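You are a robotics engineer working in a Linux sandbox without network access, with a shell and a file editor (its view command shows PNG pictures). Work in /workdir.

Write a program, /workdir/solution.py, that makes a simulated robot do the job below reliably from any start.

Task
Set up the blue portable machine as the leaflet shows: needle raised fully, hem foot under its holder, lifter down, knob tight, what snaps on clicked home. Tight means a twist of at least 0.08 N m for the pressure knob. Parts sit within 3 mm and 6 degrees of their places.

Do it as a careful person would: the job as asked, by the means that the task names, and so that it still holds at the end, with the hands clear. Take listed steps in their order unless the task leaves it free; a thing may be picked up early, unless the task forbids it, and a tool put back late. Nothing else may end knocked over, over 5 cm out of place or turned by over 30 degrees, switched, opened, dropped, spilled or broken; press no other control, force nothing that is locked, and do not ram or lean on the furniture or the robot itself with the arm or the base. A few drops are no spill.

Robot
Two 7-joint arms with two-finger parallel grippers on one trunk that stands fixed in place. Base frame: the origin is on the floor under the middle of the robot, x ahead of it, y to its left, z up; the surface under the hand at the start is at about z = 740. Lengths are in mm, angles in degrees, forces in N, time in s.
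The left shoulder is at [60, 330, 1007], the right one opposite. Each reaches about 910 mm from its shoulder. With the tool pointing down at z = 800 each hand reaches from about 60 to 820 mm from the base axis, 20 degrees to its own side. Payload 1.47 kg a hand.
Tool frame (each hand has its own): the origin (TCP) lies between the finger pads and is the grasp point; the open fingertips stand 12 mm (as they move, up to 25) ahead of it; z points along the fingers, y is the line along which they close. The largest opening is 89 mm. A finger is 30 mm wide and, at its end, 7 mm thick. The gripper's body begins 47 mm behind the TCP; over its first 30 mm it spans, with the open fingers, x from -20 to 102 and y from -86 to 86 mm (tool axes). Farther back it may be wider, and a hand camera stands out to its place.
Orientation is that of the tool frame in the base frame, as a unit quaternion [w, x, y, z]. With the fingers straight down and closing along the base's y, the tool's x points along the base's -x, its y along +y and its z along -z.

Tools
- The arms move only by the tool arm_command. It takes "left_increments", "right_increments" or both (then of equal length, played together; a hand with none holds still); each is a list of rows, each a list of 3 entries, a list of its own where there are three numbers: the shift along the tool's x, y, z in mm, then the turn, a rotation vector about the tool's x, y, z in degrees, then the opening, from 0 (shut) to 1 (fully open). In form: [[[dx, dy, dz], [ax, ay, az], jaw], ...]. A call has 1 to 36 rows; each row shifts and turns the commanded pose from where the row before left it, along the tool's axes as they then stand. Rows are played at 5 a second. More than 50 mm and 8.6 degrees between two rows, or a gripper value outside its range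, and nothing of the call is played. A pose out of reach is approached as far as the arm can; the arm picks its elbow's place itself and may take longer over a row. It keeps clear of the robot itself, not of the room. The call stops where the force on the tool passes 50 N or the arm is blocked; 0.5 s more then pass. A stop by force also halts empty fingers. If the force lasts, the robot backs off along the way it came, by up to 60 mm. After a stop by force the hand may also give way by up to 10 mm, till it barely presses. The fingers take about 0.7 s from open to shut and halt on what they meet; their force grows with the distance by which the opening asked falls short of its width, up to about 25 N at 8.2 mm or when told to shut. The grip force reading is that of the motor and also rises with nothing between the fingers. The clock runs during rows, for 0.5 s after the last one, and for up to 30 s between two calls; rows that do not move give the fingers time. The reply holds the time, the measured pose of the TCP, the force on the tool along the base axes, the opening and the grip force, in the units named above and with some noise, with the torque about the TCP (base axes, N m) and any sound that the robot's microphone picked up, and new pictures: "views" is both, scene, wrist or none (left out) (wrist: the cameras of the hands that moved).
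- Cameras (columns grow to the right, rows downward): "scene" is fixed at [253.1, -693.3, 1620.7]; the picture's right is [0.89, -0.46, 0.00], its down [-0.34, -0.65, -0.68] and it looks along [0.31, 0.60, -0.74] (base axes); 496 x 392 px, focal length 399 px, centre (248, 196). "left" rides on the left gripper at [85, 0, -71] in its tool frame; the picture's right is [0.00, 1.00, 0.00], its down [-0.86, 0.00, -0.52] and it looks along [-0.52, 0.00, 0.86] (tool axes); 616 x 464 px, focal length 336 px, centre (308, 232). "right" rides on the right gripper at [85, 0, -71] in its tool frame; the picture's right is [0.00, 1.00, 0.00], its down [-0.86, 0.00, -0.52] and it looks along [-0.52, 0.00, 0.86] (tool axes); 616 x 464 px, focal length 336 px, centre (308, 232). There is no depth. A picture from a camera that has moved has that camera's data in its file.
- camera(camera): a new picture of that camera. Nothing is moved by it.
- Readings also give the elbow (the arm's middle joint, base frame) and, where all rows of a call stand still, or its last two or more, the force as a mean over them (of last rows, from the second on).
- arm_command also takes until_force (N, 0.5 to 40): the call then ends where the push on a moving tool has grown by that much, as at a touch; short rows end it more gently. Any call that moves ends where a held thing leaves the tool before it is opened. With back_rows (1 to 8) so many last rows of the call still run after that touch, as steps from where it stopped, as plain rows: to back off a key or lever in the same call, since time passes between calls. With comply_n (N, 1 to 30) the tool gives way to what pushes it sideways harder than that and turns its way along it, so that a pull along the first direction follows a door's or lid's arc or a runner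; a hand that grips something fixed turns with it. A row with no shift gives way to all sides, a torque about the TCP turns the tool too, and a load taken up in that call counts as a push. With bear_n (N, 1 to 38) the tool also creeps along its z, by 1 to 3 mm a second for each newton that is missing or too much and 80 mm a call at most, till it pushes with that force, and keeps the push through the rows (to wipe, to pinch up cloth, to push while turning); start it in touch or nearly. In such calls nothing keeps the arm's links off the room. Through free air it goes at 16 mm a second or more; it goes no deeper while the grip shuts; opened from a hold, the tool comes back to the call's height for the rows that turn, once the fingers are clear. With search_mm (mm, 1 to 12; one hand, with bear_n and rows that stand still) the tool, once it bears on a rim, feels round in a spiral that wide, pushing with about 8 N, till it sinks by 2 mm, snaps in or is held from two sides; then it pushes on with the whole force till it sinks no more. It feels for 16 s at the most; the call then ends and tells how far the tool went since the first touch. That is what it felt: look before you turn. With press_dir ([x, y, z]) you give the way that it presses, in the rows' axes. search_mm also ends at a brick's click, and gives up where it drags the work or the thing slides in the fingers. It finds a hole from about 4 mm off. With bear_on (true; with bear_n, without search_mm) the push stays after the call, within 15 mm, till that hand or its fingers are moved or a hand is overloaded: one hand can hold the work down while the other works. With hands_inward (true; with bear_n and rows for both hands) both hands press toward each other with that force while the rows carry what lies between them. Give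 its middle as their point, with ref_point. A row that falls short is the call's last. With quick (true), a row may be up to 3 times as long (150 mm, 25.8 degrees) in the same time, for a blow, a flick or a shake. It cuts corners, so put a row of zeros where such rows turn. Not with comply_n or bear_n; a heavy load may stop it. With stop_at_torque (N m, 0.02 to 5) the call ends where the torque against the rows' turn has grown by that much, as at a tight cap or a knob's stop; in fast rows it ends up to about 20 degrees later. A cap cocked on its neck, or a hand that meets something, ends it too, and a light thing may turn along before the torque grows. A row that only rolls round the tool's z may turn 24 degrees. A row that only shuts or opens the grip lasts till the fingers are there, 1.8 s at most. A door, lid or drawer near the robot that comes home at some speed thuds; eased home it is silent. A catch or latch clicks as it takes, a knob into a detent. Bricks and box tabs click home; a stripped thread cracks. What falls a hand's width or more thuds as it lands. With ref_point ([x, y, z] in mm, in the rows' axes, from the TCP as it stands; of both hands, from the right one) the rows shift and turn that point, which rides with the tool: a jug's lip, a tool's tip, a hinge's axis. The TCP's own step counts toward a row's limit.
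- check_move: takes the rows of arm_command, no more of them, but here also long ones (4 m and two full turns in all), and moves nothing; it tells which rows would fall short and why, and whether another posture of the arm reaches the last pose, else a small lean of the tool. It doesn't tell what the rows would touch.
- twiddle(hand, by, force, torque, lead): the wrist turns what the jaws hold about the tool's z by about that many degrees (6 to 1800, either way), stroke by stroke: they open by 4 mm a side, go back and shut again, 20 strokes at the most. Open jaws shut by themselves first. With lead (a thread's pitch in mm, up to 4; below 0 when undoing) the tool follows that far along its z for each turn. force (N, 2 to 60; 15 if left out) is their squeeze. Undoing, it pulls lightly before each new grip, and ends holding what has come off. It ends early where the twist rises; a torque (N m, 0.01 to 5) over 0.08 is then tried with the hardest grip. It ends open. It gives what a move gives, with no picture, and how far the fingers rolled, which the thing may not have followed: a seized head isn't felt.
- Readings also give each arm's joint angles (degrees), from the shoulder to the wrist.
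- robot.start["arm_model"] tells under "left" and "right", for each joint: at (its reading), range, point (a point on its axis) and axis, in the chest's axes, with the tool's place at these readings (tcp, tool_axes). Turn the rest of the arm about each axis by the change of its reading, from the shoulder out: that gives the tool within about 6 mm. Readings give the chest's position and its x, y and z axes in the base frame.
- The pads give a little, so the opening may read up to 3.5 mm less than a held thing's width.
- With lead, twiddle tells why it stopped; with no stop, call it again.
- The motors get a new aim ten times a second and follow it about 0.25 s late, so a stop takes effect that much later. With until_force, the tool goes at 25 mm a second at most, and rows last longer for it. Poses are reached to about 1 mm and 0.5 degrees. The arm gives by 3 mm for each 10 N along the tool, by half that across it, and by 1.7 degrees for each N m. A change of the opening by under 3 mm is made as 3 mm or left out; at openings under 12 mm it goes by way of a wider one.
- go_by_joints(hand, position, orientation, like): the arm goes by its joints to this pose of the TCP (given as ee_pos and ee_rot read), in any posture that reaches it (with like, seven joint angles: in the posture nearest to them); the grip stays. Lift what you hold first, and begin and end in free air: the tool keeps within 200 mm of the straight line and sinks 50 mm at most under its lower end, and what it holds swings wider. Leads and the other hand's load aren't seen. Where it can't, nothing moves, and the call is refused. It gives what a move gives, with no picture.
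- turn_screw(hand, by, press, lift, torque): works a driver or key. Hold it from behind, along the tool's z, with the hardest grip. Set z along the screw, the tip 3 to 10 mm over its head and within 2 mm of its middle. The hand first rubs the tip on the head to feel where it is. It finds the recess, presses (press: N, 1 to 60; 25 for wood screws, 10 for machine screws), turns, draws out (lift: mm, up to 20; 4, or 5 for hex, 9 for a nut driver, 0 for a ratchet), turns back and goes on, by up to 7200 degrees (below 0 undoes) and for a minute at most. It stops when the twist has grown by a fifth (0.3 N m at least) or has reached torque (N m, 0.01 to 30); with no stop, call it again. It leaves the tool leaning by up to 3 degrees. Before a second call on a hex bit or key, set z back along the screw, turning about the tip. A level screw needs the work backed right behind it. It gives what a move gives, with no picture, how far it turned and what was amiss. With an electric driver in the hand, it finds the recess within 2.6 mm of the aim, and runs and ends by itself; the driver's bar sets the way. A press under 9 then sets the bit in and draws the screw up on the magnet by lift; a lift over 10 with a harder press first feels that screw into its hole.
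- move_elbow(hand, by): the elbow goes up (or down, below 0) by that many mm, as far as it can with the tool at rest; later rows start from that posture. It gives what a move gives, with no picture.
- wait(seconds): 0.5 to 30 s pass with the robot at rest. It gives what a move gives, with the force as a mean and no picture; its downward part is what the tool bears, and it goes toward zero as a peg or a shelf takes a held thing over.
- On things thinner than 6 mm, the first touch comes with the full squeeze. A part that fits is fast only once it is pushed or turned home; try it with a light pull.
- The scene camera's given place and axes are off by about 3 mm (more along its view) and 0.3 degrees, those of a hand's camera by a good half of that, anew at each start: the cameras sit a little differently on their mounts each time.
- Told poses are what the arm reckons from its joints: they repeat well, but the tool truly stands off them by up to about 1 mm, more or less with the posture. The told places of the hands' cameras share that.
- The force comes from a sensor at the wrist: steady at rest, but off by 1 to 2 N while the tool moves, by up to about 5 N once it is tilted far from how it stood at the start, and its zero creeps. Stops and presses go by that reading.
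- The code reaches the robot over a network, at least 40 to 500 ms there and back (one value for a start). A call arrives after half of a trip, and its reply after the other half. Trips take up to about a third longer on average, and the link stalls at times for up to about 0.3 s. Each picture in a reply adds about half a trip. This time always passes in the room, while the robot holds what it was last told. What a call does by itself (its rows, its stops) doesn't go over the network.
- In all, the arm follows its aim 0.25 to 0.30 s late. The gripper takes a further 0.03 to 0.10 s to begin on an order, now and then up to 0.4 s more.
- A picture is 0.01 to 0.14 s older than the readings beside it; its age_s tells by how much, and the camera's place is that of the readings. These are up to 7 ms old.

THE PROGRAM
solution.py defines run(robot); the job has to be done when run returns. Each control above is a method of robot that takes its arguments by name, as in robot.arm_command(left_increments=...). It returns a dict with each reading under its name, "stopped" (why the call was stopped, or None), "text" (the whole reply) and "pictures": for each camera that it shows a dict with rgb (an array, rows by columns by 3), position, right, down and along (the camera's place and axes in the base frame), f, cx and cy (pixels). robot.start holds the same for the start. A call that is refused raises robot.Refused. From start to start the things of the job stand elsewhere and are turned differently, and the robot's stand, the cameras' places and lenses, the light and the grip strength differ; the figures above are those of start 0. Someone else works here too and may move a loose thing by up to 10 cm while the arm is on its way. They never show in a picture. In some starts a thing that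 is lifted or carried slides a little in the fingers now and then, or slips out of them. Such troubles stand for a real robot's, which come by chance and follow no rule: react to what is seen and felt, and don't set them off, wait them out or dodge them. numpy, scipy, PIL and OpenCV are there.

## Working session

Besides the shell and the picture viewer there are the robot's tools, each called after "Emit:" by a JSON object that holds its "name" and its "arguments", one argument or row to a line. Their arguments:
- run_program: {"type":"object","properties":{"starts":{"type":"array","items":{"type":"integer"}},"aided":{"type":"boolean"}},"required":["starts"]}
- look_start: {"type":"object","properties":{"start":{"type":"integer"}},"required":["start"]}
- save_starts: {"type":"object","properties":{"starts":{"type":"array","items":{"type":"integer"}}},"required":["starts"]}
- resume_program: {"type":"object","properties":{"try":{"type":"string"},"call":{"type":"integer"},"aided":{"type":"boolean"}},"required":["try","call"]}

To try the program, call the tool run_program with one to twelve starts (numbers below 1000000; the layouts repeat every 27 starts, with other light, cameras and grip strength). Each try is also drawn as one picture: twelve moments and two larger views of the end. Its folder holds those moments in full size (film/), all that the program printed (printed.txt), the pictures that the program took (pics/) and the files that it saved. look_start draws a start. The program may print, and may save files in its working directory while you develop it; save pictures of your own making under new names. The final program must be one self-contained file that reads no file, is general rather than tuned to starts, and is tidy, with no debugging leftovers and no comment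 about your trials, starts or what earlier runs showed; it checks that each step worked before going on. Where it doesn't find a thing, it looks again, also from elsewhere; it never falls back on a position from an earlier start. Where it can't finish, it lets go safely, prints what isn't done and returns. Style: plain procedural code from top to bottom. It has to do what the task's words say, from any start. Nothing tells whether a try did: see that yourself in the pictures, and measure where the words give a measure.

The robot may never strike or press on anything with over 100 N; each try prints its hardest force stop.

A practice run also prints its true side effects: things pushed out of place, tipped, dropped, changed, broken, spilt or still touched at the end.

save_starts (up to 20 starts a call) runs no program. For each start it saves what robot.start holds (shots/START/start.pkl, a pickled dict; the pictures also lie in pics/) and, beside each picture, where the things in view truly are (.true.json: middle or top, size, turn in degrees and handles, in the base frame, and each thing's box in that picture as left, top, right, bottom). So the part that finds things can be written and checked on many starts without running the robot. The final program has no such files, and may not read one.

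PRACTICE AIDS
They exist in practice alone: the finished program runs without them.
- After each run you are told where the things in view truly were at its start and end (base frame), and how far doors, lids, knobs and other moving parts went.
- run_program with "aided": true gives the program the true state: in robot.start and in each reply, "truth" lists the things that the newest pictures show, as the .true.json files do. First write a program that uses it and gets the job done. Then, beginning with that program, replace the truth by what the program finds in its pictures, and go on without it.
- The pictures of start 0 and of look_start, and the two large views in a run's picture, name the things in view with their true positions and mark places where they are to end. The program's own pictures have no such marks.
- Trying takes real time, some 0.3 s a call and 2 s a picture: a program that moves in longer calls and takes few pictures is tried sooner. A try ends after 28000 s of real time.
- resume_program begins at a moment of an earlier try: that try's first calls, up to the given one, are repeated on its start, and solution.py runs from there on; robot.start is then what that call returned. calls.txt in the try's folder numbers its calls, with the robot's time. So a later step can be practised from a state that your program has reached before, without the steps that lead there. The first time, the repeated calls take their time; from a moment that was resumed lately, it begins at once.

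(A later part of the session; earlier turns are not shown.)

Emit:
{"name": "run_program", "arguments": {
  "starts": [1,2,3,5,8,9,13,14,15,17],
  "aided": true
}}

```text
start 1: the program ran to its end; ended at 52 s after 45 calls; force stops 0; side effects: none; picture: runs/013_start1/film.png
truly, at the start (base frame, mm): bobbin case middle [570.0, 382.0, 750.0], turned -111.0 degrees; wound bobbin middle [535.0, 320.0, 750.0], turned -111.0 degrees; bed extension middle [405.0, 31.0, 765.0], turned -92.0 degrees; rolled hem foot middle [500.0, 410.0, 758.0], turned -111.0 degrees; spool felt middle [578.0, -271.0, 754.0], turned -107.0 degrees; cotton reel middle [698.0, -307.0, 765.0], turned -107.0 degrees; spool felt middle [559.0, -333.0, 754.0], turned -107.0 degrees; cotton reel middle [679.0, -369.0, 765.0], turned -107.0 degrees; hook cover middle [623.0, 440.0, 753.0], turned -96.0 degrees; unwound bobbin middle [479.0, 342.0, 750.0], turned -111.0 degrees; pressure knob middle [577.0, 285.0, 752.0], turned -111.0 degrees; spool post middle [755.0, -324.0, 784.0], turned -107.0 degrees; spool cap middle [637.0, -289.0, 751.0], turned -107.0 degrees; spool post middle [741.0, -372.0, 784.0], turned -107.0 degrees; spool cap middle [619.0, -351.0, 751.0], turned -107.0 degrees; foot lifter middle [611.0, 23.0, 890.0], turned to 0.1 degrees (shut 0.0, open 50.0)
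truly, at the end (base frame, mm): bobbin case middle [570.0, 382.0, 750.0], turned -111.0 degrees; bed extension middle [405.0, 31.0, 765.0], turned -92.0 degrees; spool felt middle [578.0, -271.0, 754.0], turned -107.0 degrees; cotton reel middle [698.0, -307.0, 765.0], turned -107.0 degrees; spool felt middle [559.0, -333.0, 754.0], turned -107.0 degrees; cotton reel middle [679.0, -369.0, 765.0], turned -107.0 degrees; hook cover middle [623.0, 440.0, 753.0], turned -96.0 degrees; pressure knob middle [577.0, 285.0, 752.0], turned -111.0 degrees; spool post middle [755.0, -324.0, 784.0], turned -107.0 degrees; spool cap middle [637.0, -289.0, 751.0], turned -107.0 degrees; spool post middle [741.0, -372.0, 784.0], turned -107.0 degrees; spool cap middle [619.0, -351.0, 751.0], turned -107.0 degrees; balance wheel middle [648.0, -189.0, 926.0], turned to -0.0 degrees (shut 0.0, open 200.0); foot lifter middle [611.0, 23.0, 890.0], turned to 0.1 degrees (shut 0.0, open 50.0); portable machine middle [626.0, 4.0, 866.0], turned -90.0 degrees; spool parts tray middle [651.0, -340.0, 748.0], turned -107.0 degrees
truly, parts that move: foot lifter turns from 0 (shut) to 50 (open) degrees: 0.1 at the start, 0.1 to 0.1 on the way, 0.1 at the end; balance wheel turns from 0 (shut) to 200 (open) degrees: -0 at the start, -0 to -0 on the way, -0 at the end
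e': 'bed extension', 'centre': [405.0, 31.0, 765.0], 'size': [57.0, 130.0, 50.0], 'yaw': -92.0, 'tilt': 0, 'foot_top_z': [740.0, 790.0]}
  #35 P10 picture left w 88.8
   truth foot lifter 0.1 [611.0, 23.0, 890.0]
  #38 P11 picture left w 88.8
   truth foot lifter 0.1 [611.0, 23.0, 890.0]
  #42 P12 picture right w 88.8
   truth balance wheel -0.0 [648.0, -189.0, 926.0]
  #45 P13 picture right w 88.8
   truth balance wheel -0.0 [648.0, -189.0, 926.0]
   truth foot lifter 0.1 [611.0, 23.0, 890.0]

start 2: the program ran to its end; ended at 59 s after 47 calls; force stops 0; side effects: none; picture: runs/013_start2/film.png
truly, at the start (base frame, mm): bobbin case middle [539.0, 267.0, 750.0], turned -56.0 degrees; wound bobbin middle [569.0, 203.0, 750.0], turned -56.0 degrees; bed extension middle [396.0, -153.0, 765.0], turned 109.0 degrees; rolled hem foot middle [475.0, 225.0, 758.0], turned -56.0 degrees; spool felt middle [529.0, -337.0, 754.0], turned -94.0 degrees; cotton reel middle [654.0, -346.0, 765.0], turned -94.0 degrees; spool felt middle [525.0, -402.0, 754.0], turned -94.0 degrees; cotton reel middle [649.0, -411.0, 765.0], turned -94.0 degrees; hook cover middle [421.0, 286.0, 752.0], turned 68.0 degrees; unwound bobbin middle [520.0, 169.0, 750.0], turned -56.0 degrees; pressure knob middle [622.0, 218.0, 752.0], turned -56.0 degrees; spool post middle [714.0, -350.0, 784.0], turned -94.0 degrees; spool cap middle [591.0, -341.0, 751.0], turned -94.0 degrees; spool post middle [710.0, -400.0, 784.0], turned -94.0 degrees; spool cap middle [587.0, -406.0, 751.0], turned -94.0 degrees; foot lifter middle [611.0, -77.0, 890.0], turned to 0.1 degrees (shut 0.0, open 50.0)
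truly, at the end (base frame, mm): bobbin case middle [539.0, 267.0, 750.0], turned -56.0 degrees; wound bobbin middle [569.0, 203.0, 750.0], turned -56.0 degrees; bed extension middle [396.0, -153.0, 765.0], turned 109.0 degrees; rolled hem foot middle [475.0, 225.0, 758.0], turned -56.0 degrees; spool felt middle [529.0, -337.0, 754.0], turned -94.0 degrees; cotton reel middle [654.0, -346.0, 765.0], turned -94.0 degrees; spool felt middle [525.0, -402.0, 754.0], turned -94.0 degrees; cotton reel middle [649.0, -411.0, 765.0], turned -94.0 degrees; hook cover middle [421.0, 286.0, 752.0], turned 68.0 degrees; unwound bobbin middle [520.0, 169.0, 750.0], turned -56.0 degrees; pressure knob middle [622.0, 218.0, 752.0], turned -56.0 degrees; spool post middle [714.0, -350.0, 784.0], turned -94.0 degrees; spool cap middle [591.0, -341.0, 751.0], turned -94.0 degrees; spool post middle [710.0, -400.0, 784.0], turned -94.0 degrees; spool cap middle [587.0, -406.0, 751.0], turned -94.0 degrees; balance wheel middle [648.0, -290.0, 926.0], turned to -0.0 degrees (shut 0.0, open 200.0)
truly, parts that move: foot lifter turns from 0 (shut) to 50 (open) degrees: 0.1 at the start, 0.1 to 0.1 on the way, 0.1 at the end; balance wheel turns from 0 (shut) to 200 (open) degrees: -0 at the start, -0 to -0 on the way, -0 at the end
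 picture left w 88.8
bed extension {'name': 'bed extension', 'centre': [396.0, -153.0, 765.0], 'size': [57.0, 130.0, 50.0], 'yaw': 109.0, 'tilt': 0, 'foot_top_z': [740.0, 790.0]}
  #38 P10 picture right w 88.8
   truth foot lifter 0.1 [611.0, -77.0, 890.0]
  #41 P11 picture right w 88.8
   truth foot lifter 0.1 [611.0, -77.0, 890.0]
  #44 P12 picture right w 88.8
   truth balance wheel -0.0 [648.0, -290.0, 926.0]
  #47 P13 picture right w 88.8
   truth balance wheel -0.0 [648.0, -290.0, 926.0]

start 3: the program ran to its end; ended at 70 s after 46 calls; force stops 0; side effects: none; picture: runs/013_start3/film.png
truly, at the start (base frame, mm): bobbin case middle [602.0, 412.0, 750.0], turned -100.0 degrees; wound bobbin middle [580.0, 345.0, 750.0], turned -100.0 degrees; bed extension middle [522.0, 60.0, 765.0], turned -179.0 degrees; rolled hem foot middle [528.0, 426.0, 758.0], turned -100.0 degrees; spool felt middle [464.0, -245.0, 754.0], turned -73.0 degrees; cotton reel middle [583.0, -209.0, 765.0], turned -73.0 degrees; spool felt middle [482.0, -308.0, 754.0], turned -73.0 degrees; cotton reel middle [602.0, -272.0, 765.0], turned -73.0 degrees; hook cover middle [845.0, 75.0, 746.0], turned -141.0 degrees; unwound bobbin middle [521.0, 355.0, 750.0], turned -100.0 degrees; pressure knob middle [628.0, 319.0, 752.0], turned -100.0 degrees; spool post middle [641.0, -192.0, 784.0], turned -73.0 degrees; spool cap middle [523.0, -228.0, 751.0], turned -73.0 degrees; spool post middle [655.0, -240.0, 784.0], turned -73.0 degrees; spool cap middle [542.0, -290.0, 751.0], turned -73.0 degrees; balance wheel middle [698.0, -140.0, 926.0], turned to -0.0 degrees (shut 0.0, open 200.0)
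truly, at the end (base frame, mm): bobbin case middle [602.0, 412.0, 750.0], turned -100.0 degrees; wound bobbin middle [580.0, 345.0, 750.0], turned -100.0 degrees; bed extension middle [522.0, 60.0, 765.0], turned -179.0 degrees; rolled hem foot middle [528.0, 426.0, 758.0], turned -100.0 degrees; spool felt middle [464.0, -245.0, 754.0], turned -73.0 degrees; cotton reel middle [583.0, -209.0, 765.0], turned -73.0 degrees; spool felt middle [482.0, -308.0, 754.0], turned -73.0 degrees; cotton reel middle [602.0, -272.0, 765.0], turned -73.0 degrees; hook cover middle [845.0, 75.0, 746.0], turned -141.0 degrees; unwound bobbin middle [521.0, 355.0, 750.0], turned -100.0 degrees; pressure knob middle [628.0, 319.0, 752.0], turned -100.0 degrees; spool post middle [641.0, -192.0, 784.0], turned -73.0 degrees; spool cap middle [523.0, -228.0, 751.0], turned -73.0 degrees; spool post middle [655.0, -240.0, 784.0], turned -73.0 degrees; spool cap middle [542.0, -290.0, 751.0], turned -73.0 degrees; balance wheel middle [698.0, -140.0, 926.0], turned to -0.0 degrees (shut 0.0, open 200.0)
truly, parts that move: balance wheel turns from 0 (shut) to 200 (open) degrees: -0 at the start, -0 to -0 on the way, -0 at the end; foot lifter turns from 0 (shut) to 50 (open) degrees: 0.1 at the start, 0.1 to 0.1 on the way, 0.1 at the end; foot holder slides from 0 (shut) to 9 (open) mm: 0 at the start, 0 to 0 on the way, 0 at the end
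 0.1 [661.0, 73.0, 890.0]
bed extension {'name': 'bed extension', 'centre': [522.0, 60.0, 765.0], 'size': [57.0, 130.0, 50.0], 'yaw': -179.0, 'tilt': 0, 'foot_top_z': [740.0, 790.0]}
  #36 P10 picture left w 88.9
   truth foot lifter 0.1 [661.0, 73.0, 890.0]
  #39 P11 picture left w 88.9
   truth foot lifter 0.1 [661.0, 73.0, 890.0]
  #43 P12 picture right w 88.9
   truth balance wheel -0.0 [698.0, -140.0, 926.0]
  #46 P13 picture right w 88.9
   truth balance wheel -0.0 [698.0, -140.0, 926.0]

start 5: the program ran to its end; ended at 64 s after 44 calls; force stops 0; side effects: none; picture: runs/013_start5/film.png
truly, at the start (base frame, mm): bobbin case middle [595.0, 240.0, 750.0], turned -90.0 degrees; wound bobbin middle [585.0, 170.0, 750.0], turned -90.0 degrees; bed extension middle [807.0, -261.0, 765.0], turned 73.0 degrees; rolled hem foot middle [519.0, 241.0, 758.0], turned -90.0 degrees; spool felt middle [457.0, -457.0, 754.0], turned -65.0 degrees; cotton reel middle [570.0, -405.0, 765.0], turned -65.0 degrees; spool felt middle [484.0, -516.0, 754.0], turned -65.0 degrees; cotton reel middle [597.0, -464.0, 765.0], turned -65.0 degrees; hook cover middle [479.0, 357.0, 746.0], turned 36.0 degrees; unwound bobbin middle [525.0, 170.0, 750.0], turned -90.0 degrees; pressure knob middle [637.0, 153.0, 752.0], turned -90.0 degrees; spool post middle [625.0, -380.0, 784.0], turned -65.0 degrees; spool cap middle [513.0, -431.0, 751.0], turned -65.0 degrees; spool post middle [646.0, -425.0, 784.0], turned -65.0 degrees; spool cap middle [540.0, -490.0, 751.0], turned -65.0 degrees; balance wheel middle [648.0, -289.0, 926.0], turned to -0.0 degrees (shut 0.0, open 200.0)
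truly, at the end (base frame, mm): bobbin case middle [595.0, 240.0, 750.0], turned -90.0 degrees; wound bobbin middle [585.0, 170.0, 750.0], turned -90.0 degrees; bed extension middle [807.0, -261.0, 765.0], turned 73.0 degrees; rolled hem foot middle [519.0, 241.0, 758.0], turned -90.0 degrees; spool felt middle [457.0, -457.0, 754.0], turned -65.0 degrees; cotton reel middle [570.0, -405.0, 765.0], turned -65.0 degrees; spool felt middle [484.0, -516.0, 754.0], turned -65.0 degrees; cotton reel middle [597.0, -464.0, 765.0], turned -65.0 degrees; hook cover middle [479.0, 357.0, 746.0], turned 36.0 degrees; unwound bobbin middle [525.0, 170.0, 750.0], turned -90.0 degrees; pressure knob middle [637.0, 153.0, 752.0], turned -90.0 degrees; spool post middle [625.0, -380.0, 784.0], turned -65.0 degrees; spool cap middle [513.0, -431.0, 751.0], turned -65.0 degrees; spool post middle [646.0, -425.0, 784.0], turned -65.0 degrees; spool cap middle [540.0, -490.0, 751.0], turned -65.0 degrees; balance wheel middle [648.0, -289.0, 926.0], turned to -0.0 degrees (shut 0.0, open 200.0)
truly, parts that move: balance wheel turns from 0 (shut) to 200 (open) degrees: -0 at the start, -0 to -0 on the way, -0 at the end; foot lifter turns from 0 (shut) to 50 (open) degrees: 0.1 at the start, 0.1 to 0.1 on the way, 0.1 at the end
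sion', 'centre': [807.0, -261.0, 765.0], 'size': [57.0, 130.0, 50.0], 'yaw': 73.0, 'tilt': 0, 'foot_top_z': [740.0, 790.0]}
  #34 P10 picture right w 88.9
   truth balance wheel -0.0 [648.0, -289.0, 926.0]
  #37 P11 picture right w 88.9
   truth balance wheel -0.0 [648.0, -289.0, 926.0]
   truth foot lifter 0.1 [611.0, -77.0, 890.0]
  #41 P12 picture right w 88.9
   truth balance wheel -0.0 [648.0, -289.0, 926.0]
  #44 P13 picture right w 88.9
   truth balance wheel -0.0 [648.0, -289.0, 926.0]

start 8: the program ran to its end; ended at 59 s after 44 calls; force stops 0; side effects: none; picture: runs/013_start8/film.png
truly, at the start (base frame, mm): bobbin case middle [615.0, 352.0, 750.0], turned -73.0 degrees; wound bobbin middle [626.0, 282.0, 750.0], turned -73.0 degrees; bed extension middle [411.0, 33.0, 765.0], turned -44.0 degrees; rolled hem foot middle [543.0, 331.0, 758.0], turned -73.0 degrees; spool felt middle [569.0, -252.0, 754.0], turned -102.0 degrees; cotton reel middle [692.0, -277.0, 765.0], turned -102.0 degrees; spool felt middle [556.0, -315.0, 754.0], turned -102.0 degrees; cotton reel middle [679.0, -341.0, 765.0], turned -102.0 degrees; hook cover middle [483.0, 393.0, 752.0], turned 174.0 degrees; unwound bobbin middle [569.0, 264.0, 750.0], turned -73.0 degrees; pressure knob middle [681.0, 281.0, 752.0], turned -73.0 degrees; spool post middle [751.0, -289.0, 784.0], turned -102.0 degrees; spool cap middle [630.0, -264.0, 751.0], turned -102.0 degrees; spool post middle [741.0, -338.0, 784.0], turned -102.0 degrees; spool cap middle [617.0, -328.0, 751.0], turned -102.0 degrees; brass bush middle [555.0, -677.0, 749.0], turned -90.0 degrees
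truly, at the end (base frame, mm): bed extension middle [411.0, 33.0, 765.0], turned -44.0 degrees; spool felt middle [569.0, -252.0, 754.0], turned -102.0 degrees; cotton reel middle [692.0, -277.0, 765.0], turned -102.0 degrees; spool felt middle [556.0, -315.0, 754.0], turned -102.0 degrees; cotton reel middle [679.0, -341.0, 765.0], turned -102.0 degrees; hook cover middle [483.0, 393.0, 752.0], turned 174.0 degrees; spool post middle [751.0, -289.0, 784.0], turned -102.0 degrees; spool cap middle [630.0, -264.0, 751.0], turned -102.0 degrees; spool post middle [741.0, -338.0, 784.0], turned -102.0 degrees; spool cap middle [617.0, -328.0, 751.0], turned -102.0 degrees; balance wheel middle [698.0, -190.0, 926.0], turned to -0.0 degrees (shut 0.0, open 200.0); foot lifter middle [661.0, 23.0, 890.0], turned to 0.1 degrees (shut 0.0, open 50.0); portable machine middle [676.0, 4.0, 866.0], turned -90.0 degrees; spool parts tray middle [649.0, -314.0, 748.0], turned -102.0 degrees; hook parts tray middle [635.0, 321.0, 748.0], turned -73.0 degrees
truly, parts that move: balance wheel turns from 0 (shut) to 200 (open) degrees: -0 at the start, -0 to -0 on the way, -0 at the end; foot lifter turns from 0 (shut) to 50 (open) degrees: 0.1 at the start, 0.1 to 0.1 on the way, 0.1 at the end
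icture left w 88.8
   truth foot lifter 0.1 [661.0, 23.0, 890.0]
   truth balance wheel -0.0 [698.0, -190.0, 926.0]
  #37 P11 picture left w 88.8
   truth foot lifter 0.1 [661.0, 23.0, 890.0]
   truth balance wheel -0.0 [698.0, -190.0, 926.0]
  #41 P12 picture right w 88.8
   truth balance wheel -0.0 [698.0, -190.0, 926.0]
   truth foot lifter 0.1 [661.0, 23.0, 890.0]
  #44 P13 picture right w 88.8
   truth balance wheel -0.0 [698.0, -190.0, 926.0]
   truth foot lifter 0.1 [661.0, 23.0, 890.0]

start 9: the program ran to its end; ended at 57 s after 44 calls; force stops 0; side effects: none; picture: runs/013_start9/film.png
truly, at the start (base frame, mm): bobbin case middle [578.0, 432.0, 750.0], turned -104.0 degrees; wound bobbin middle [552.0, 367.0, 750.0], turned -104.0 degrees; bed extension middle [453.0, 119.0, 765.0], turned 158.0 degrees; rolled hem foot middle [505.0, 451.0, 758.0], turned -104.0 degrees; spool felt middle [531.0, -228.0, 754.0], turned -94.0 degrees; cotton reel middle [656.0, -238.0, 765.0], turned -94.0 degrees; spool felt middle [526.0, -293.0, 754.0], turned -94.0 degrees; cotton reel middle [651.0, -302.0, 765.0], turned -94.0 degrees; hook cover middle [715.0, 449.0, 757.0], turned -141.0 degrees; unwound bobbin middle [494.0, 381.0, 750.0], turned -104.0 degrees; pressure knob middle [598.0, 338.0, 752.0], turned -104.0 degrees; spool post middle [716.0, -242.0, 784.0], turned -94.0 degrees; spool cap middle [593.0, -233.0, 751.0], turned -94.0 degrees; spool post middle [712.0, -292.0, 784.0], turned -94.0 degrees; spool cap middle [588.0, -298.0, 751.0], turned -94.0 degrees; brass bush middle [555.0, -627.0, 749.0], turned -90.0 degrees
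truly, at the end (base frame, mm): bobbin case middle [578.0, 432.0, 750.0], turned -104.0 degrees; wound bobbin middle [552.0, 367.0, 750.0], turned -104.0 degrees; bed extension middle [453.0, 119.0, 765.0], turned 158.0 degrees; rolled hem foot middle [505.0, 451.0, 758.0], turned -104.0 degrees; spool felt middle [531.0, -228.0, 754.0], turned -94.0 degrees; cotton reel middle [656.0, -238.0, 765.0], turned -94.0 degrees; spool felt middle [526.0, -293.0, 754.0], turned -94.0 degrees; cotton reel middle [651.0, -302.0, 765.0], turned -94.0 degrees; hook cover middle [715.0, 449.0, 757.0], turned -141.0 degrees; unwound bobbin middle [494.0, 381.0, 750.0], turned -104.0 degrees; pressure knob middle [598.0, 338.0, 752.0], turned -104.0 degrees; spool post middle [716.0, -242.0, 784.0], turned -94.0 degrees; spool cap middle [593.0, -233.0, 751.0], turned -94.0 degrees; spool post middle [712.0, -292.0, 784.0], turned -94.0 degrees; spool cap middle [588.0, -298.0, 751.0], turned -94.0 degrees; balance wheel middle [698.0, -140.0, 926.0], turned to -0.0 degrees (shut 0.0, open 200.0)
truly, parts that move: balance wheel turns from 0 (shut) to 200 (open) degrees: -0 at the start, -0 to -0 on the way, -0 at the end; foot lifter turns from 0 (shut) to 50 (open) degrees: 0.1 at the start, 0.1 to 0.1 on the way, 0.1 at the end
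31 P9 picture left w 88.9
bed extension {'name': 'bed extension', 'centre': [453.0, 119.0, 765.0], 'size': [57.0, 130.0, 50.0], 'yaw': 158.0, 'tilt': 0, 'foot_top_z': [740.0, 790.0]}
  #34 P10 picture left w 88.9
   truth foot lifter 0.1 [661.0, 73.0, 890.0]
  #37 P11 picture left w 88.9
   truth foot lifter 0.1 [661.0, 73.0, 890.0]
  #41 P12 picture right w 88.9
   truth balance wheel -0.0 [698.0, -140.0, 926.0]
  #44 P13 picture right w 88.9
   truth balance wheel -0.0 [698.0, -140.0, 926.0]

start 13: the program ran to its end; ended at 69 s after 44 calls; force stops 0; side effects: none; picture: runs/013_start13/film.png
truly, at the start (base frame, mm): bobbin case middle [666.0, 360.0, 750.0], turned -93.0 degrees; wound bobbin middle [653.0, 290.0, 750.0], turned -93.0 degrees; bed extension middle [472.0, 3.0, 765.0], turned -73.0 degrees; rolled hem foot middle [591.0, 365.0, 758.0], turned -93.0 degrees; spool felt middle [542.0, -288.0, 754.0], turned -77.0 degrees; cotton reel middle [664.0, -260.0, 765.0], turned -77.0 degrees; spool felt middle [557.0, -352.0, 754.0], turned -77.0 degrees; cotton reel middle [678.0, -323.0, 765.0], turned -77.0 degrees; hook cover middle [544.0, 273.0, 756.0], turned 84.0 degrees; unwound bobbin middle [593.0, 294.0, 750.0], turned -93.0 degrees; pressure knob middle [704.0, 271.0, 752.0], turned -93.0 degrees; spool post middle [722.0, -246.0, 784.0], turned -77.0 degrees; spool cap middle [602.0, -274.0, 751.0], turned -77.0 degrees; spool post middle [733.0, -295.0, 784.0], turned -77.0 degrees; spool cap middle [617.0, -338.0, 751.0], turned -77.0 degrees; balance wheel middle [698.0, -190.0, 926.0], turned to -0.0 degrees (shut 0.0, open 200.0)
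truly, at the end (base frame, mm): bobbin case middle [666.0, 360.0, 750.0], turned -93.0 degrees; wound bobbin middle [653.0, 290.0, 750.0], turned -93.0 degrees; bed extension middle [472.0, 3.0, 765.0], turned -73.0 degrees; rolled hem foot middle [591.0, 365.0, 758.0], turned -93.0 degrees; spool felt middle [542.0, -288.0, 754.0], turned -77.0 degrees; cotton reel middle [664.0, -260.0, 765.0], turned -77.0 degrees; spool felt middle [557.0, -352.0, 754.0], turned -77.0 degrees; cotton reel middle [678.0, -323.0, 765.0], turned -77.0 degrees; hook cover middle [544.0, 273.0, 756.0], turned 84.0 degrees; unwound bobbin middle [593.0, 294.0, 750.0], turned -93.0 degrees; pressure knob middle [704.0, 271.0, 752.0], turned -93.0 degrees; spool post middle [722.0, -246.0, 784.0], turned -77.0 degrees; spool cap middle [602.0, -274.0, 751.0], turned -77.0 degrees; spool post middle [733.0, -295.0, 784.0], turned -77.0 degrees; spool cap middle [617.0, -338.0, 751.0], turned -77.0 degrees; balance wheel middle [698.0, -190.0, 926.0], turned to -0.0 degrees (shut 0.0, open 200.0)
truly, parts that move: balance wheel turns from 0 (shut) to 200 (open) degrees: -0 at the start, -0 to -0 on the way, -0 at the end; foot lifter turns from 0 (shut) to 50 (open) degrees: 0.1 at the start, 0.1 to 0.1 on the way, 0.1 at the end
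 #31 P9 picture left w 88.8
bed extension {'name': 'bed extension', 'centre': [472.0, 3.0, 765.0], 'size': [57.0, 130.0, 50.0], 'yaw': -73.0, 'tilt': 0, 'foot_top_z': [740.0, 790.0]}
  #34 P10 picture left w 88.8
   truth foot lifter 0.1 [661.0, 23.0, 890.0]
  #37 P11 picture left w 88.8
   truth foot lifter 0.1 [661.0, 23.0, 890.0]
  #41 P12 picture right w 88.8
   truth balance wheel -0.0 [698.0, -190.0, 926.0]
  #44 P13 picture right w 88.8
   truth balance wheel -0.0 [698.0, -190.0, 926.0]

start 14: the program ran to its end; ended at 49 s after 42 calls; force stops 0; side effects: none; picture: runs/013_start14/film.png
truly, at the start (base frame, mm): bobbin case middle [651.0, 357.0, 750.0], turned -94.0 degrees; wound bobbin middle [637.0, 288.0, 750.0], turned -94.0 degrees; bed extension middle [860.0, 41.0, 765.0], turned 27.0 degrees; rolled hem foot middle [576.0, 363.0, 758.0], turned -94.0 degrees; spool felt middle [598.0, -303.0, 754.0], turned -90.0 degrees; cotton reel middle [723.0, -303.0, 765.0], turned -90.0 degrees; spool felt middle [598.0, -368.0, 754.0], turned -90.0 degrees; cotton reel middle [723.0, -368.0, 765.0], turned -90.0 degrees; hook cover middle [433.0, 210.0, 746.0], turned -164.0 degrees; unwound bobbin middle [577.0, 292.0, 750.0], turned -94.0 degrees; pressure knob middle [687.0, 268.0, 752.0], turned -94.0 degrees; spool post middle [783.0, -303.0, 784.0], turned -90.0 degrees; spool cap middle [660.0, -303.0, 751.0], turned -90.0 degrees; spool post middle [783.0, -353.0, 784.0], turned -90.0 degrees; spool cap middle [660.0, -368.0, 751.0], turned -90.0 degrees; brass bush middle [555.0, -677.0, 749.0], turned -90.0 degrees
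truly, at the end (base frame, mm): bobbin case middle [651.0, 357.0, 750.0], turned -94.0 degrees; wound bobbin middle [637.0, 288.0, 750.0], turned -94.0 degrees; bed extension middle [860.0, 41.0, 765.0], turned 27.0 degrees; spool felt middle [598.0, -303.0, 754.0], turned -90.0 degrees; cotton reel middle [723.0, -303.0, 765.0], turned -90.0 degrees; spool felt middle [598.0, -368.0, 754.0], turned -90.0 degrees; cotton reel middle [723.0, -368.0, 765.0], turned -90.0 degrees; hook cover middle [433.0, 210.0, 746.0], turned -164.0 degrees; unwound bobbin middle [577.0, 292.0, 750.0], turned -94.0 degrees; pressure knob middle [687.0, 268.0, 752.0], turned -94.0 degrees; spool post middle [783.0, -303.0, 784.0], turned -90.0 degrees; spool cap middle [660.0, -303.0, 751.0], turned -90.0 degrees; spool post middle [783.0, -353.0, 784.0], turned -90.0 degrees; spool cap middle [660.0, -368.0, 751.0], turned -90.0 degrees; balance wheel middle [698.0, -189.0, 926.0], turned to -0.0 degrees (shut 0.0, open 200.0); foot lifter middle [661.0, 24.0, 890.0], turned to 0.1 degrees (shut 0.0, open 50.0)
truly, parts that move: balance wheel turns from 0 (shut) to 200 (open) degrees: -0 at the start, -0 to -0 on the way, -0 at the end; foot lifter turns from 0 (shut) to 50 (open) degrees: 0.1 at the start, 0.1 to 0.1 on the way, 0.1 at the end; needle rod slides from -1 (shut) to 21 (open) mm: -0 at the start, -0 to -0 on the way, -0 at the end; foot holder slides from 0 (shut) to 9 (open) mm: 0 at the start, 0 to 0 on the way, 0 at the end
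: 'bed extension', 'centre': [860.0, 41.0, 765.0], 'size': [57.0, 130.0, 50.0], 'yaw': 27.0, 'tilt': 0, 'foot_top_z': [740.0, 790.0]}
skip out of the left arm's reach
  #35 P10 picture left w 88.8
   truth foot lifter 0.1 [661.0, 24.0, 890.0]
   truth needle rod -0.0 [687.0, 84.0, 846.0]
  #39 P11 picture right w 88.8
   truth balance wheel -0.0 [698.0, -189.0, 926.0]
  #42 P12 picture right w 88.8
   truth balance wheel -0.0 [698.0, -189.0, 926.0]
   truth foot lifter 0.1 [661.0, 24.0, 890.0]

start 15: the program crashed; ended at 34 s after 24 calls; force stops 0; side effects: none; picture: runs/013_start15/film.png
truly, at the start (base frame, mm): bobbin case middle [512.0, 460.0, 750.0], turned -79.0 degrees; wound bobbin middle [515.0, 389.0, 750.0], turned -79.0 degrees; bed extension middle [443.0, 189.0, 765.0], turned 142.0 degrees; rolled hem foot middle [438.0, 447.0, 758.0], turned -79.0 degrees; spool felt middle [477.0, -171.0, 754.0], turned -82.0 degrees; cotton reel middle [601.0, -155.0, 765.0], turned -82.0 degrees; spool felt middle [485.0, -236.0, 754.0], turned -82.0 degrees; cotton reel middle [609.0, -219.0, 765.0], turned -82.0 degrees; hook cover middle [637.0, 476.0, 757.0], turned -161.0 degrees; unwound bobbin middle [456.0, 378.0, 750.0], turned -79.0 degrees; pressure knob middle [570.0, 382.0, 752.0], turned -79.0 degrees; spool post middle [660.0, -147.0, 784.0], turned -82.0 degrees; spool cap middle [538.0, -163.0, 751.0], turned -82.0 degrees; spool post middle [667.0, -196.0, 784.0], turned -82.0 degrees; spool cap middle [547.0, -228.0, 751.0], turned -82.0 degrees; balance wheel middle [648.0, -89.0, 926.0], turned to -0.0 degrees (shut 0.0, open 200.0)
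truly, at the end (base frame, mm): bobbin case middle [512.0, 460.0, 750.0], turned -79.0 degrees; wound bobbin middle [515.0, 389.0, 750.0], turned -79.0 degrees; bed extension middle [443.0, 189.0, 765.0], turned 142.0 degrees; rolled hem foot middle [438.0, 447.0, 758.0], turned -79.0 degrees; spool felt middle [477.0, -171.0, 754.0], turned -82.0 degrees; cotton reel middle [601.0, -155.0, 765.0], turned -82.0 degrees; spool felt middle [485.0, -236.0, 754.0], turned -82.0 degrees; cotton reel middle [609.0, -219.0, 765.0], turned -82.0 degrees; hook cover middle [637.0, 476.0, 757.0], turned -161.0 degrees; unwound bobbin middle [456.0, 378.0, 750.0], turned -79.0 degrees; pressure knob middle [570.0, 382.0, 752.0], turned -79.0 degrees; spool post middle [660.0, -147.0, 784.0], turned -82.0 degrees; spool cap middle [538.0, -163.0, 751.0], turned -82.0 degrees; spool post middle [667.0, -196.0, 784.0], turned -82.0 degrees; spool cap middle [547.0, -228.0, 751.0], turned -82.0 degrees; balance wheel middle [648.0, -89.0, 926.0], turned to -0.0 degrees (shut 0.0, open 200.0)
truly, parts that move: balance wheel turns from 0 (shut) to 200 (open) degrees: -0 at the start, -0 to -0 on the way, -0 at the end; foot lifter turns from 0 (shut) to 50 (open) degrees: 0.1 at the start, 0.1 to 0.1 on the way, 0.1 at the end
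  #3 P0 picture left w 88.9
   truth balance wheel -0.0 [648.0, -89.0, 926.0]
mount left [0.2783287537721711, 0.3483717676884869, -0.34424189879953737, -0.021680293729699002, 0.020813462314382906, -0.02454704835518734]
  #7 P1 picture right w 88.9
   truth foot lifter 0.1 [611.0, 123.0, 890.0]
mount right [-0.18949044549242638, 1.401553094715077, 0.25237893317310284, -0.08175788136228261, -0.07675721754889757, -0.06163165962019601]
  #10 P2 picture left w 88.9
   truth balance wheel -0.0 [648.0, -89.0, 926.0]
machine [593.0, 186.0, 740.0]
  #13 P3 picture left w 88.9
   truth foot lifter 0.1 [611.0, 123.0, 890.0]
  #16 P4 picture left w 88.9
   truth foot lifter 0.1 [611.0, 123.0, 890.0]
  #19 P5 picture left w 88.9
  #22 P6 picture left w 88.9
Traceback (most recent call last):
  File "solution.py", line 660, in run
    see(h, f['centre'], 150, 55, (f['yaw'] + 90,))
    ~~~^^^^^^^^^^^^^^^^^^^^^^^^^^^^^^^^^^^^^^^^^^^
  File "solution.py", line 643, in see
    reach(h, T); tlook(h)
    ~~~~~^^^^^^
  File "solution.py", line 464, in reach
    travel(hand, joints)
    ~~~~~~^^^^^^^^^^^^^^
  File "solution.py", line 602, in travel
    return _travel(hand, goal)
  File "solution.py", line 454, in travel
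    reply = note(S['robot'].go_by_joints(hand=hand, position=T[:3, 3].tolist(), orientation=[w, x, y, z], like=joints.tolist()))
                 ~~~~~~~~~~~~~~~~~~~~~~~^^^^^^^^^^^^^^^^^^^^^^^^^^^^^^^^^^^^^^^^^^^^^^^^^^^^^^^^^^^^^^^^^^^^^^^^^^^^^^^^^^^^^^^
Refused: it found no way there; nothing moved

start 17: the program ran to its end; ended at 56 s after 45 calls; force stops 0; side effects: none; picture: runs/013_start17/film.png
truly, at the start (base frame, mm): bobbin case middle [558.0, 367.0, 750.0], turned -102.0 degrees; wound bobbin middle [535.0, 300.0, 750.0], turned -102.0 degrees; bed extension middle [489.0, -32.0, 765.0], turned -126.0 degrees; rolled hem foot middle [485.0, 383.0, 758.0], turned -102.0 degrees; spool felt middle [576.0, -248.0, 754.0], turned -93.0 degrees; cotton reel middle [701.0, -254.0, 765.0], turned -93.0 degrees; spool felt middle [573.0, -313.0, 754.0], turned -93.0 degrees; cotton reel middle [698.0, -319.0, 765.0], turned -93.0 degrees; hook cover middle [664.0, 278.0, 756.0], turned 48.0 degrees; unwound bobbin middle [476.0, 312.0, 750.0], turned -102.0 degrees; pressure knob middle [582.0, 273.0, 752.0], turned -102.0 degrees; spool post middle [761.0, -257.0, 784.0], turned -93.0 degrees; spool cap middle [638.0, -251.0, 751.0], turned -93.0 degrees; spool post middle [759.0, -307.0, 784.0], turned -93.0 degrees; spool cap middle [635.0, -316.0, 751.0], turned -93.0 degrees; balance wheel middle [698.0, -189.0, 926.0], turned to -0.0 degrees (shut 0.0, open 200.0)
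truly, at the end (base frame, mm): bobbin case middle [558.0, 367.0, 750.0], turned -102.0 degrees; bed extension middle [489.0, -32.0, 765.0], turned -126.0 degrees; spool felt middle [576.0, -248.0, 754.0], turned -93.0 degrees; cotton reel middle [701.0, -254.0, 765.0], turned -93.0 degrees; spool felt middle [573.0, -313.0, 754.0], turned -93.0 degrees; cotton reel middle [698.0, -319.0, 765.0], turned -93.0 degrees; hook cover middle [664.0, 278.0, 756.0], turned 48.0 degrees; pressure knob middle [582.0, 273.0, 752.0], turned -102.0 degrees; spool post middle [761.0, -257.0, 784.0], turned -93.0 degrees; spool cap middle [638.0, -251.0, 751.0], turned -93.0 degrees; spool post middle [759.0, -307.0, 784.0], turned -93.0 degrees; spool cap middle [635.0, -316.0, 751.0], turned -93.0 degrees; balance wheel middle [698.0, -189.0, 926.0], turned to -0.0 degrees (shut 0.0, open 200.0); foot lifter middle [661.0, 24.0, 890.0], turned to 0.1 degrees (shut 0.0, open 50.0); portable machine middle [676.0, 4.0, 866.0], turned -90.0 degrees; spool parts tray middle [664.0, -297.0, 748.0], turned -93.0 degrees
truly, parts that move: balance wheel turns from 0 (shut) to 200 (open) degrees: -0 at the start, -0 to -0 on the way, -0 at the end; foot lifter turns from 0 (shut) to 50 (open) degrees: 0.1 at the start, 0.1 to 0.1 on the way, 0.1 at the end
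icture left w 88.7
   truth foot lifter 0.1 [661.0, 24.0, 890.0]
   truth balance wheel -0.0 [698.0, -189.0, 926.0]
  #38 P11 picture left w 88.7
   truth foot lifter 0.1 [661.0, 24.0, 890.0]
   truth balance wheel -0.0 [698.0, -189.0, 926.0]
  #42 P12 picture right w 88.7
   truth balance wheel -0.0 [698.0, -189.0, 926.0]
   truth foot lifter 0.1 [661.0, 24.0, 890.0]
  #45 P13 picture right w 88.7
   truth balance wheel -0.0 [698.0, -189.0, 926.0]
   truth foot lifter 0.1 [661.0, 24.0, 890.0]
```

```bash
cd /workdir; ls; ls src runs; wc -l src/*.py *.py; nproc; free -g
```

```text
aik.py
aik_body.py
build.py
calib.py
dev.py
dv.py
e1.py
e2.py
e3.py
fing.py
fitl.py
g4.py
geo.py
kin.py
lay.py
lib0.py
mm.py
mont.py
mont2.py
pics
pl.py
runs
shots
solution.py
src
start0
t1.py
tmp
x1.py
x2.py
x3.py
xlib.py
runs:
002_start1
003_start0
004_start0
005_start0
006_start0
007_start0
008_start0
009_start0
010_start0
011_start0
012_start0
013_start1
013_start13
013_start14
013_start15
013_start17
013_start2
013_start3
013_start5
013_start8
013_start9

src:
a_base.py
b_arm.py
c_edges.py
d_move.py
e_world.py
f_camera.py
g_parts.py
   77 src/a_base.py
  137 src/b_arm.py
  101 src/c_edges.py
  154 src/d_move.py
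   18 src/e_world.py
   53 src/f_camera.py
   41 src/g_parts.py
   53 aik.py
   39 aik_body.py
    5 build.py
   48 calib.py
   57 dev.py
   43 dv.py
   10 e1.py
   47 e2.py
   58 e3.py
    6 fing.py
   47 fitl.py
   11 g4.py
   56 geo.py
   29 kin.py
   15 lay.py
   70 lib0.py
    8 mm.py
   17 mont.py
   19 mont2.py
   13 pl.py
  673 solution.py
   11 t1.py
   73 x1.py
   45 x2.py
   35 x3.py
   46 xlib.py
 2115 total
2
               total        used        free      shared  buff/cache   available
Mem:               3           0           3           0           0           3
Swap:              0           0           0
```

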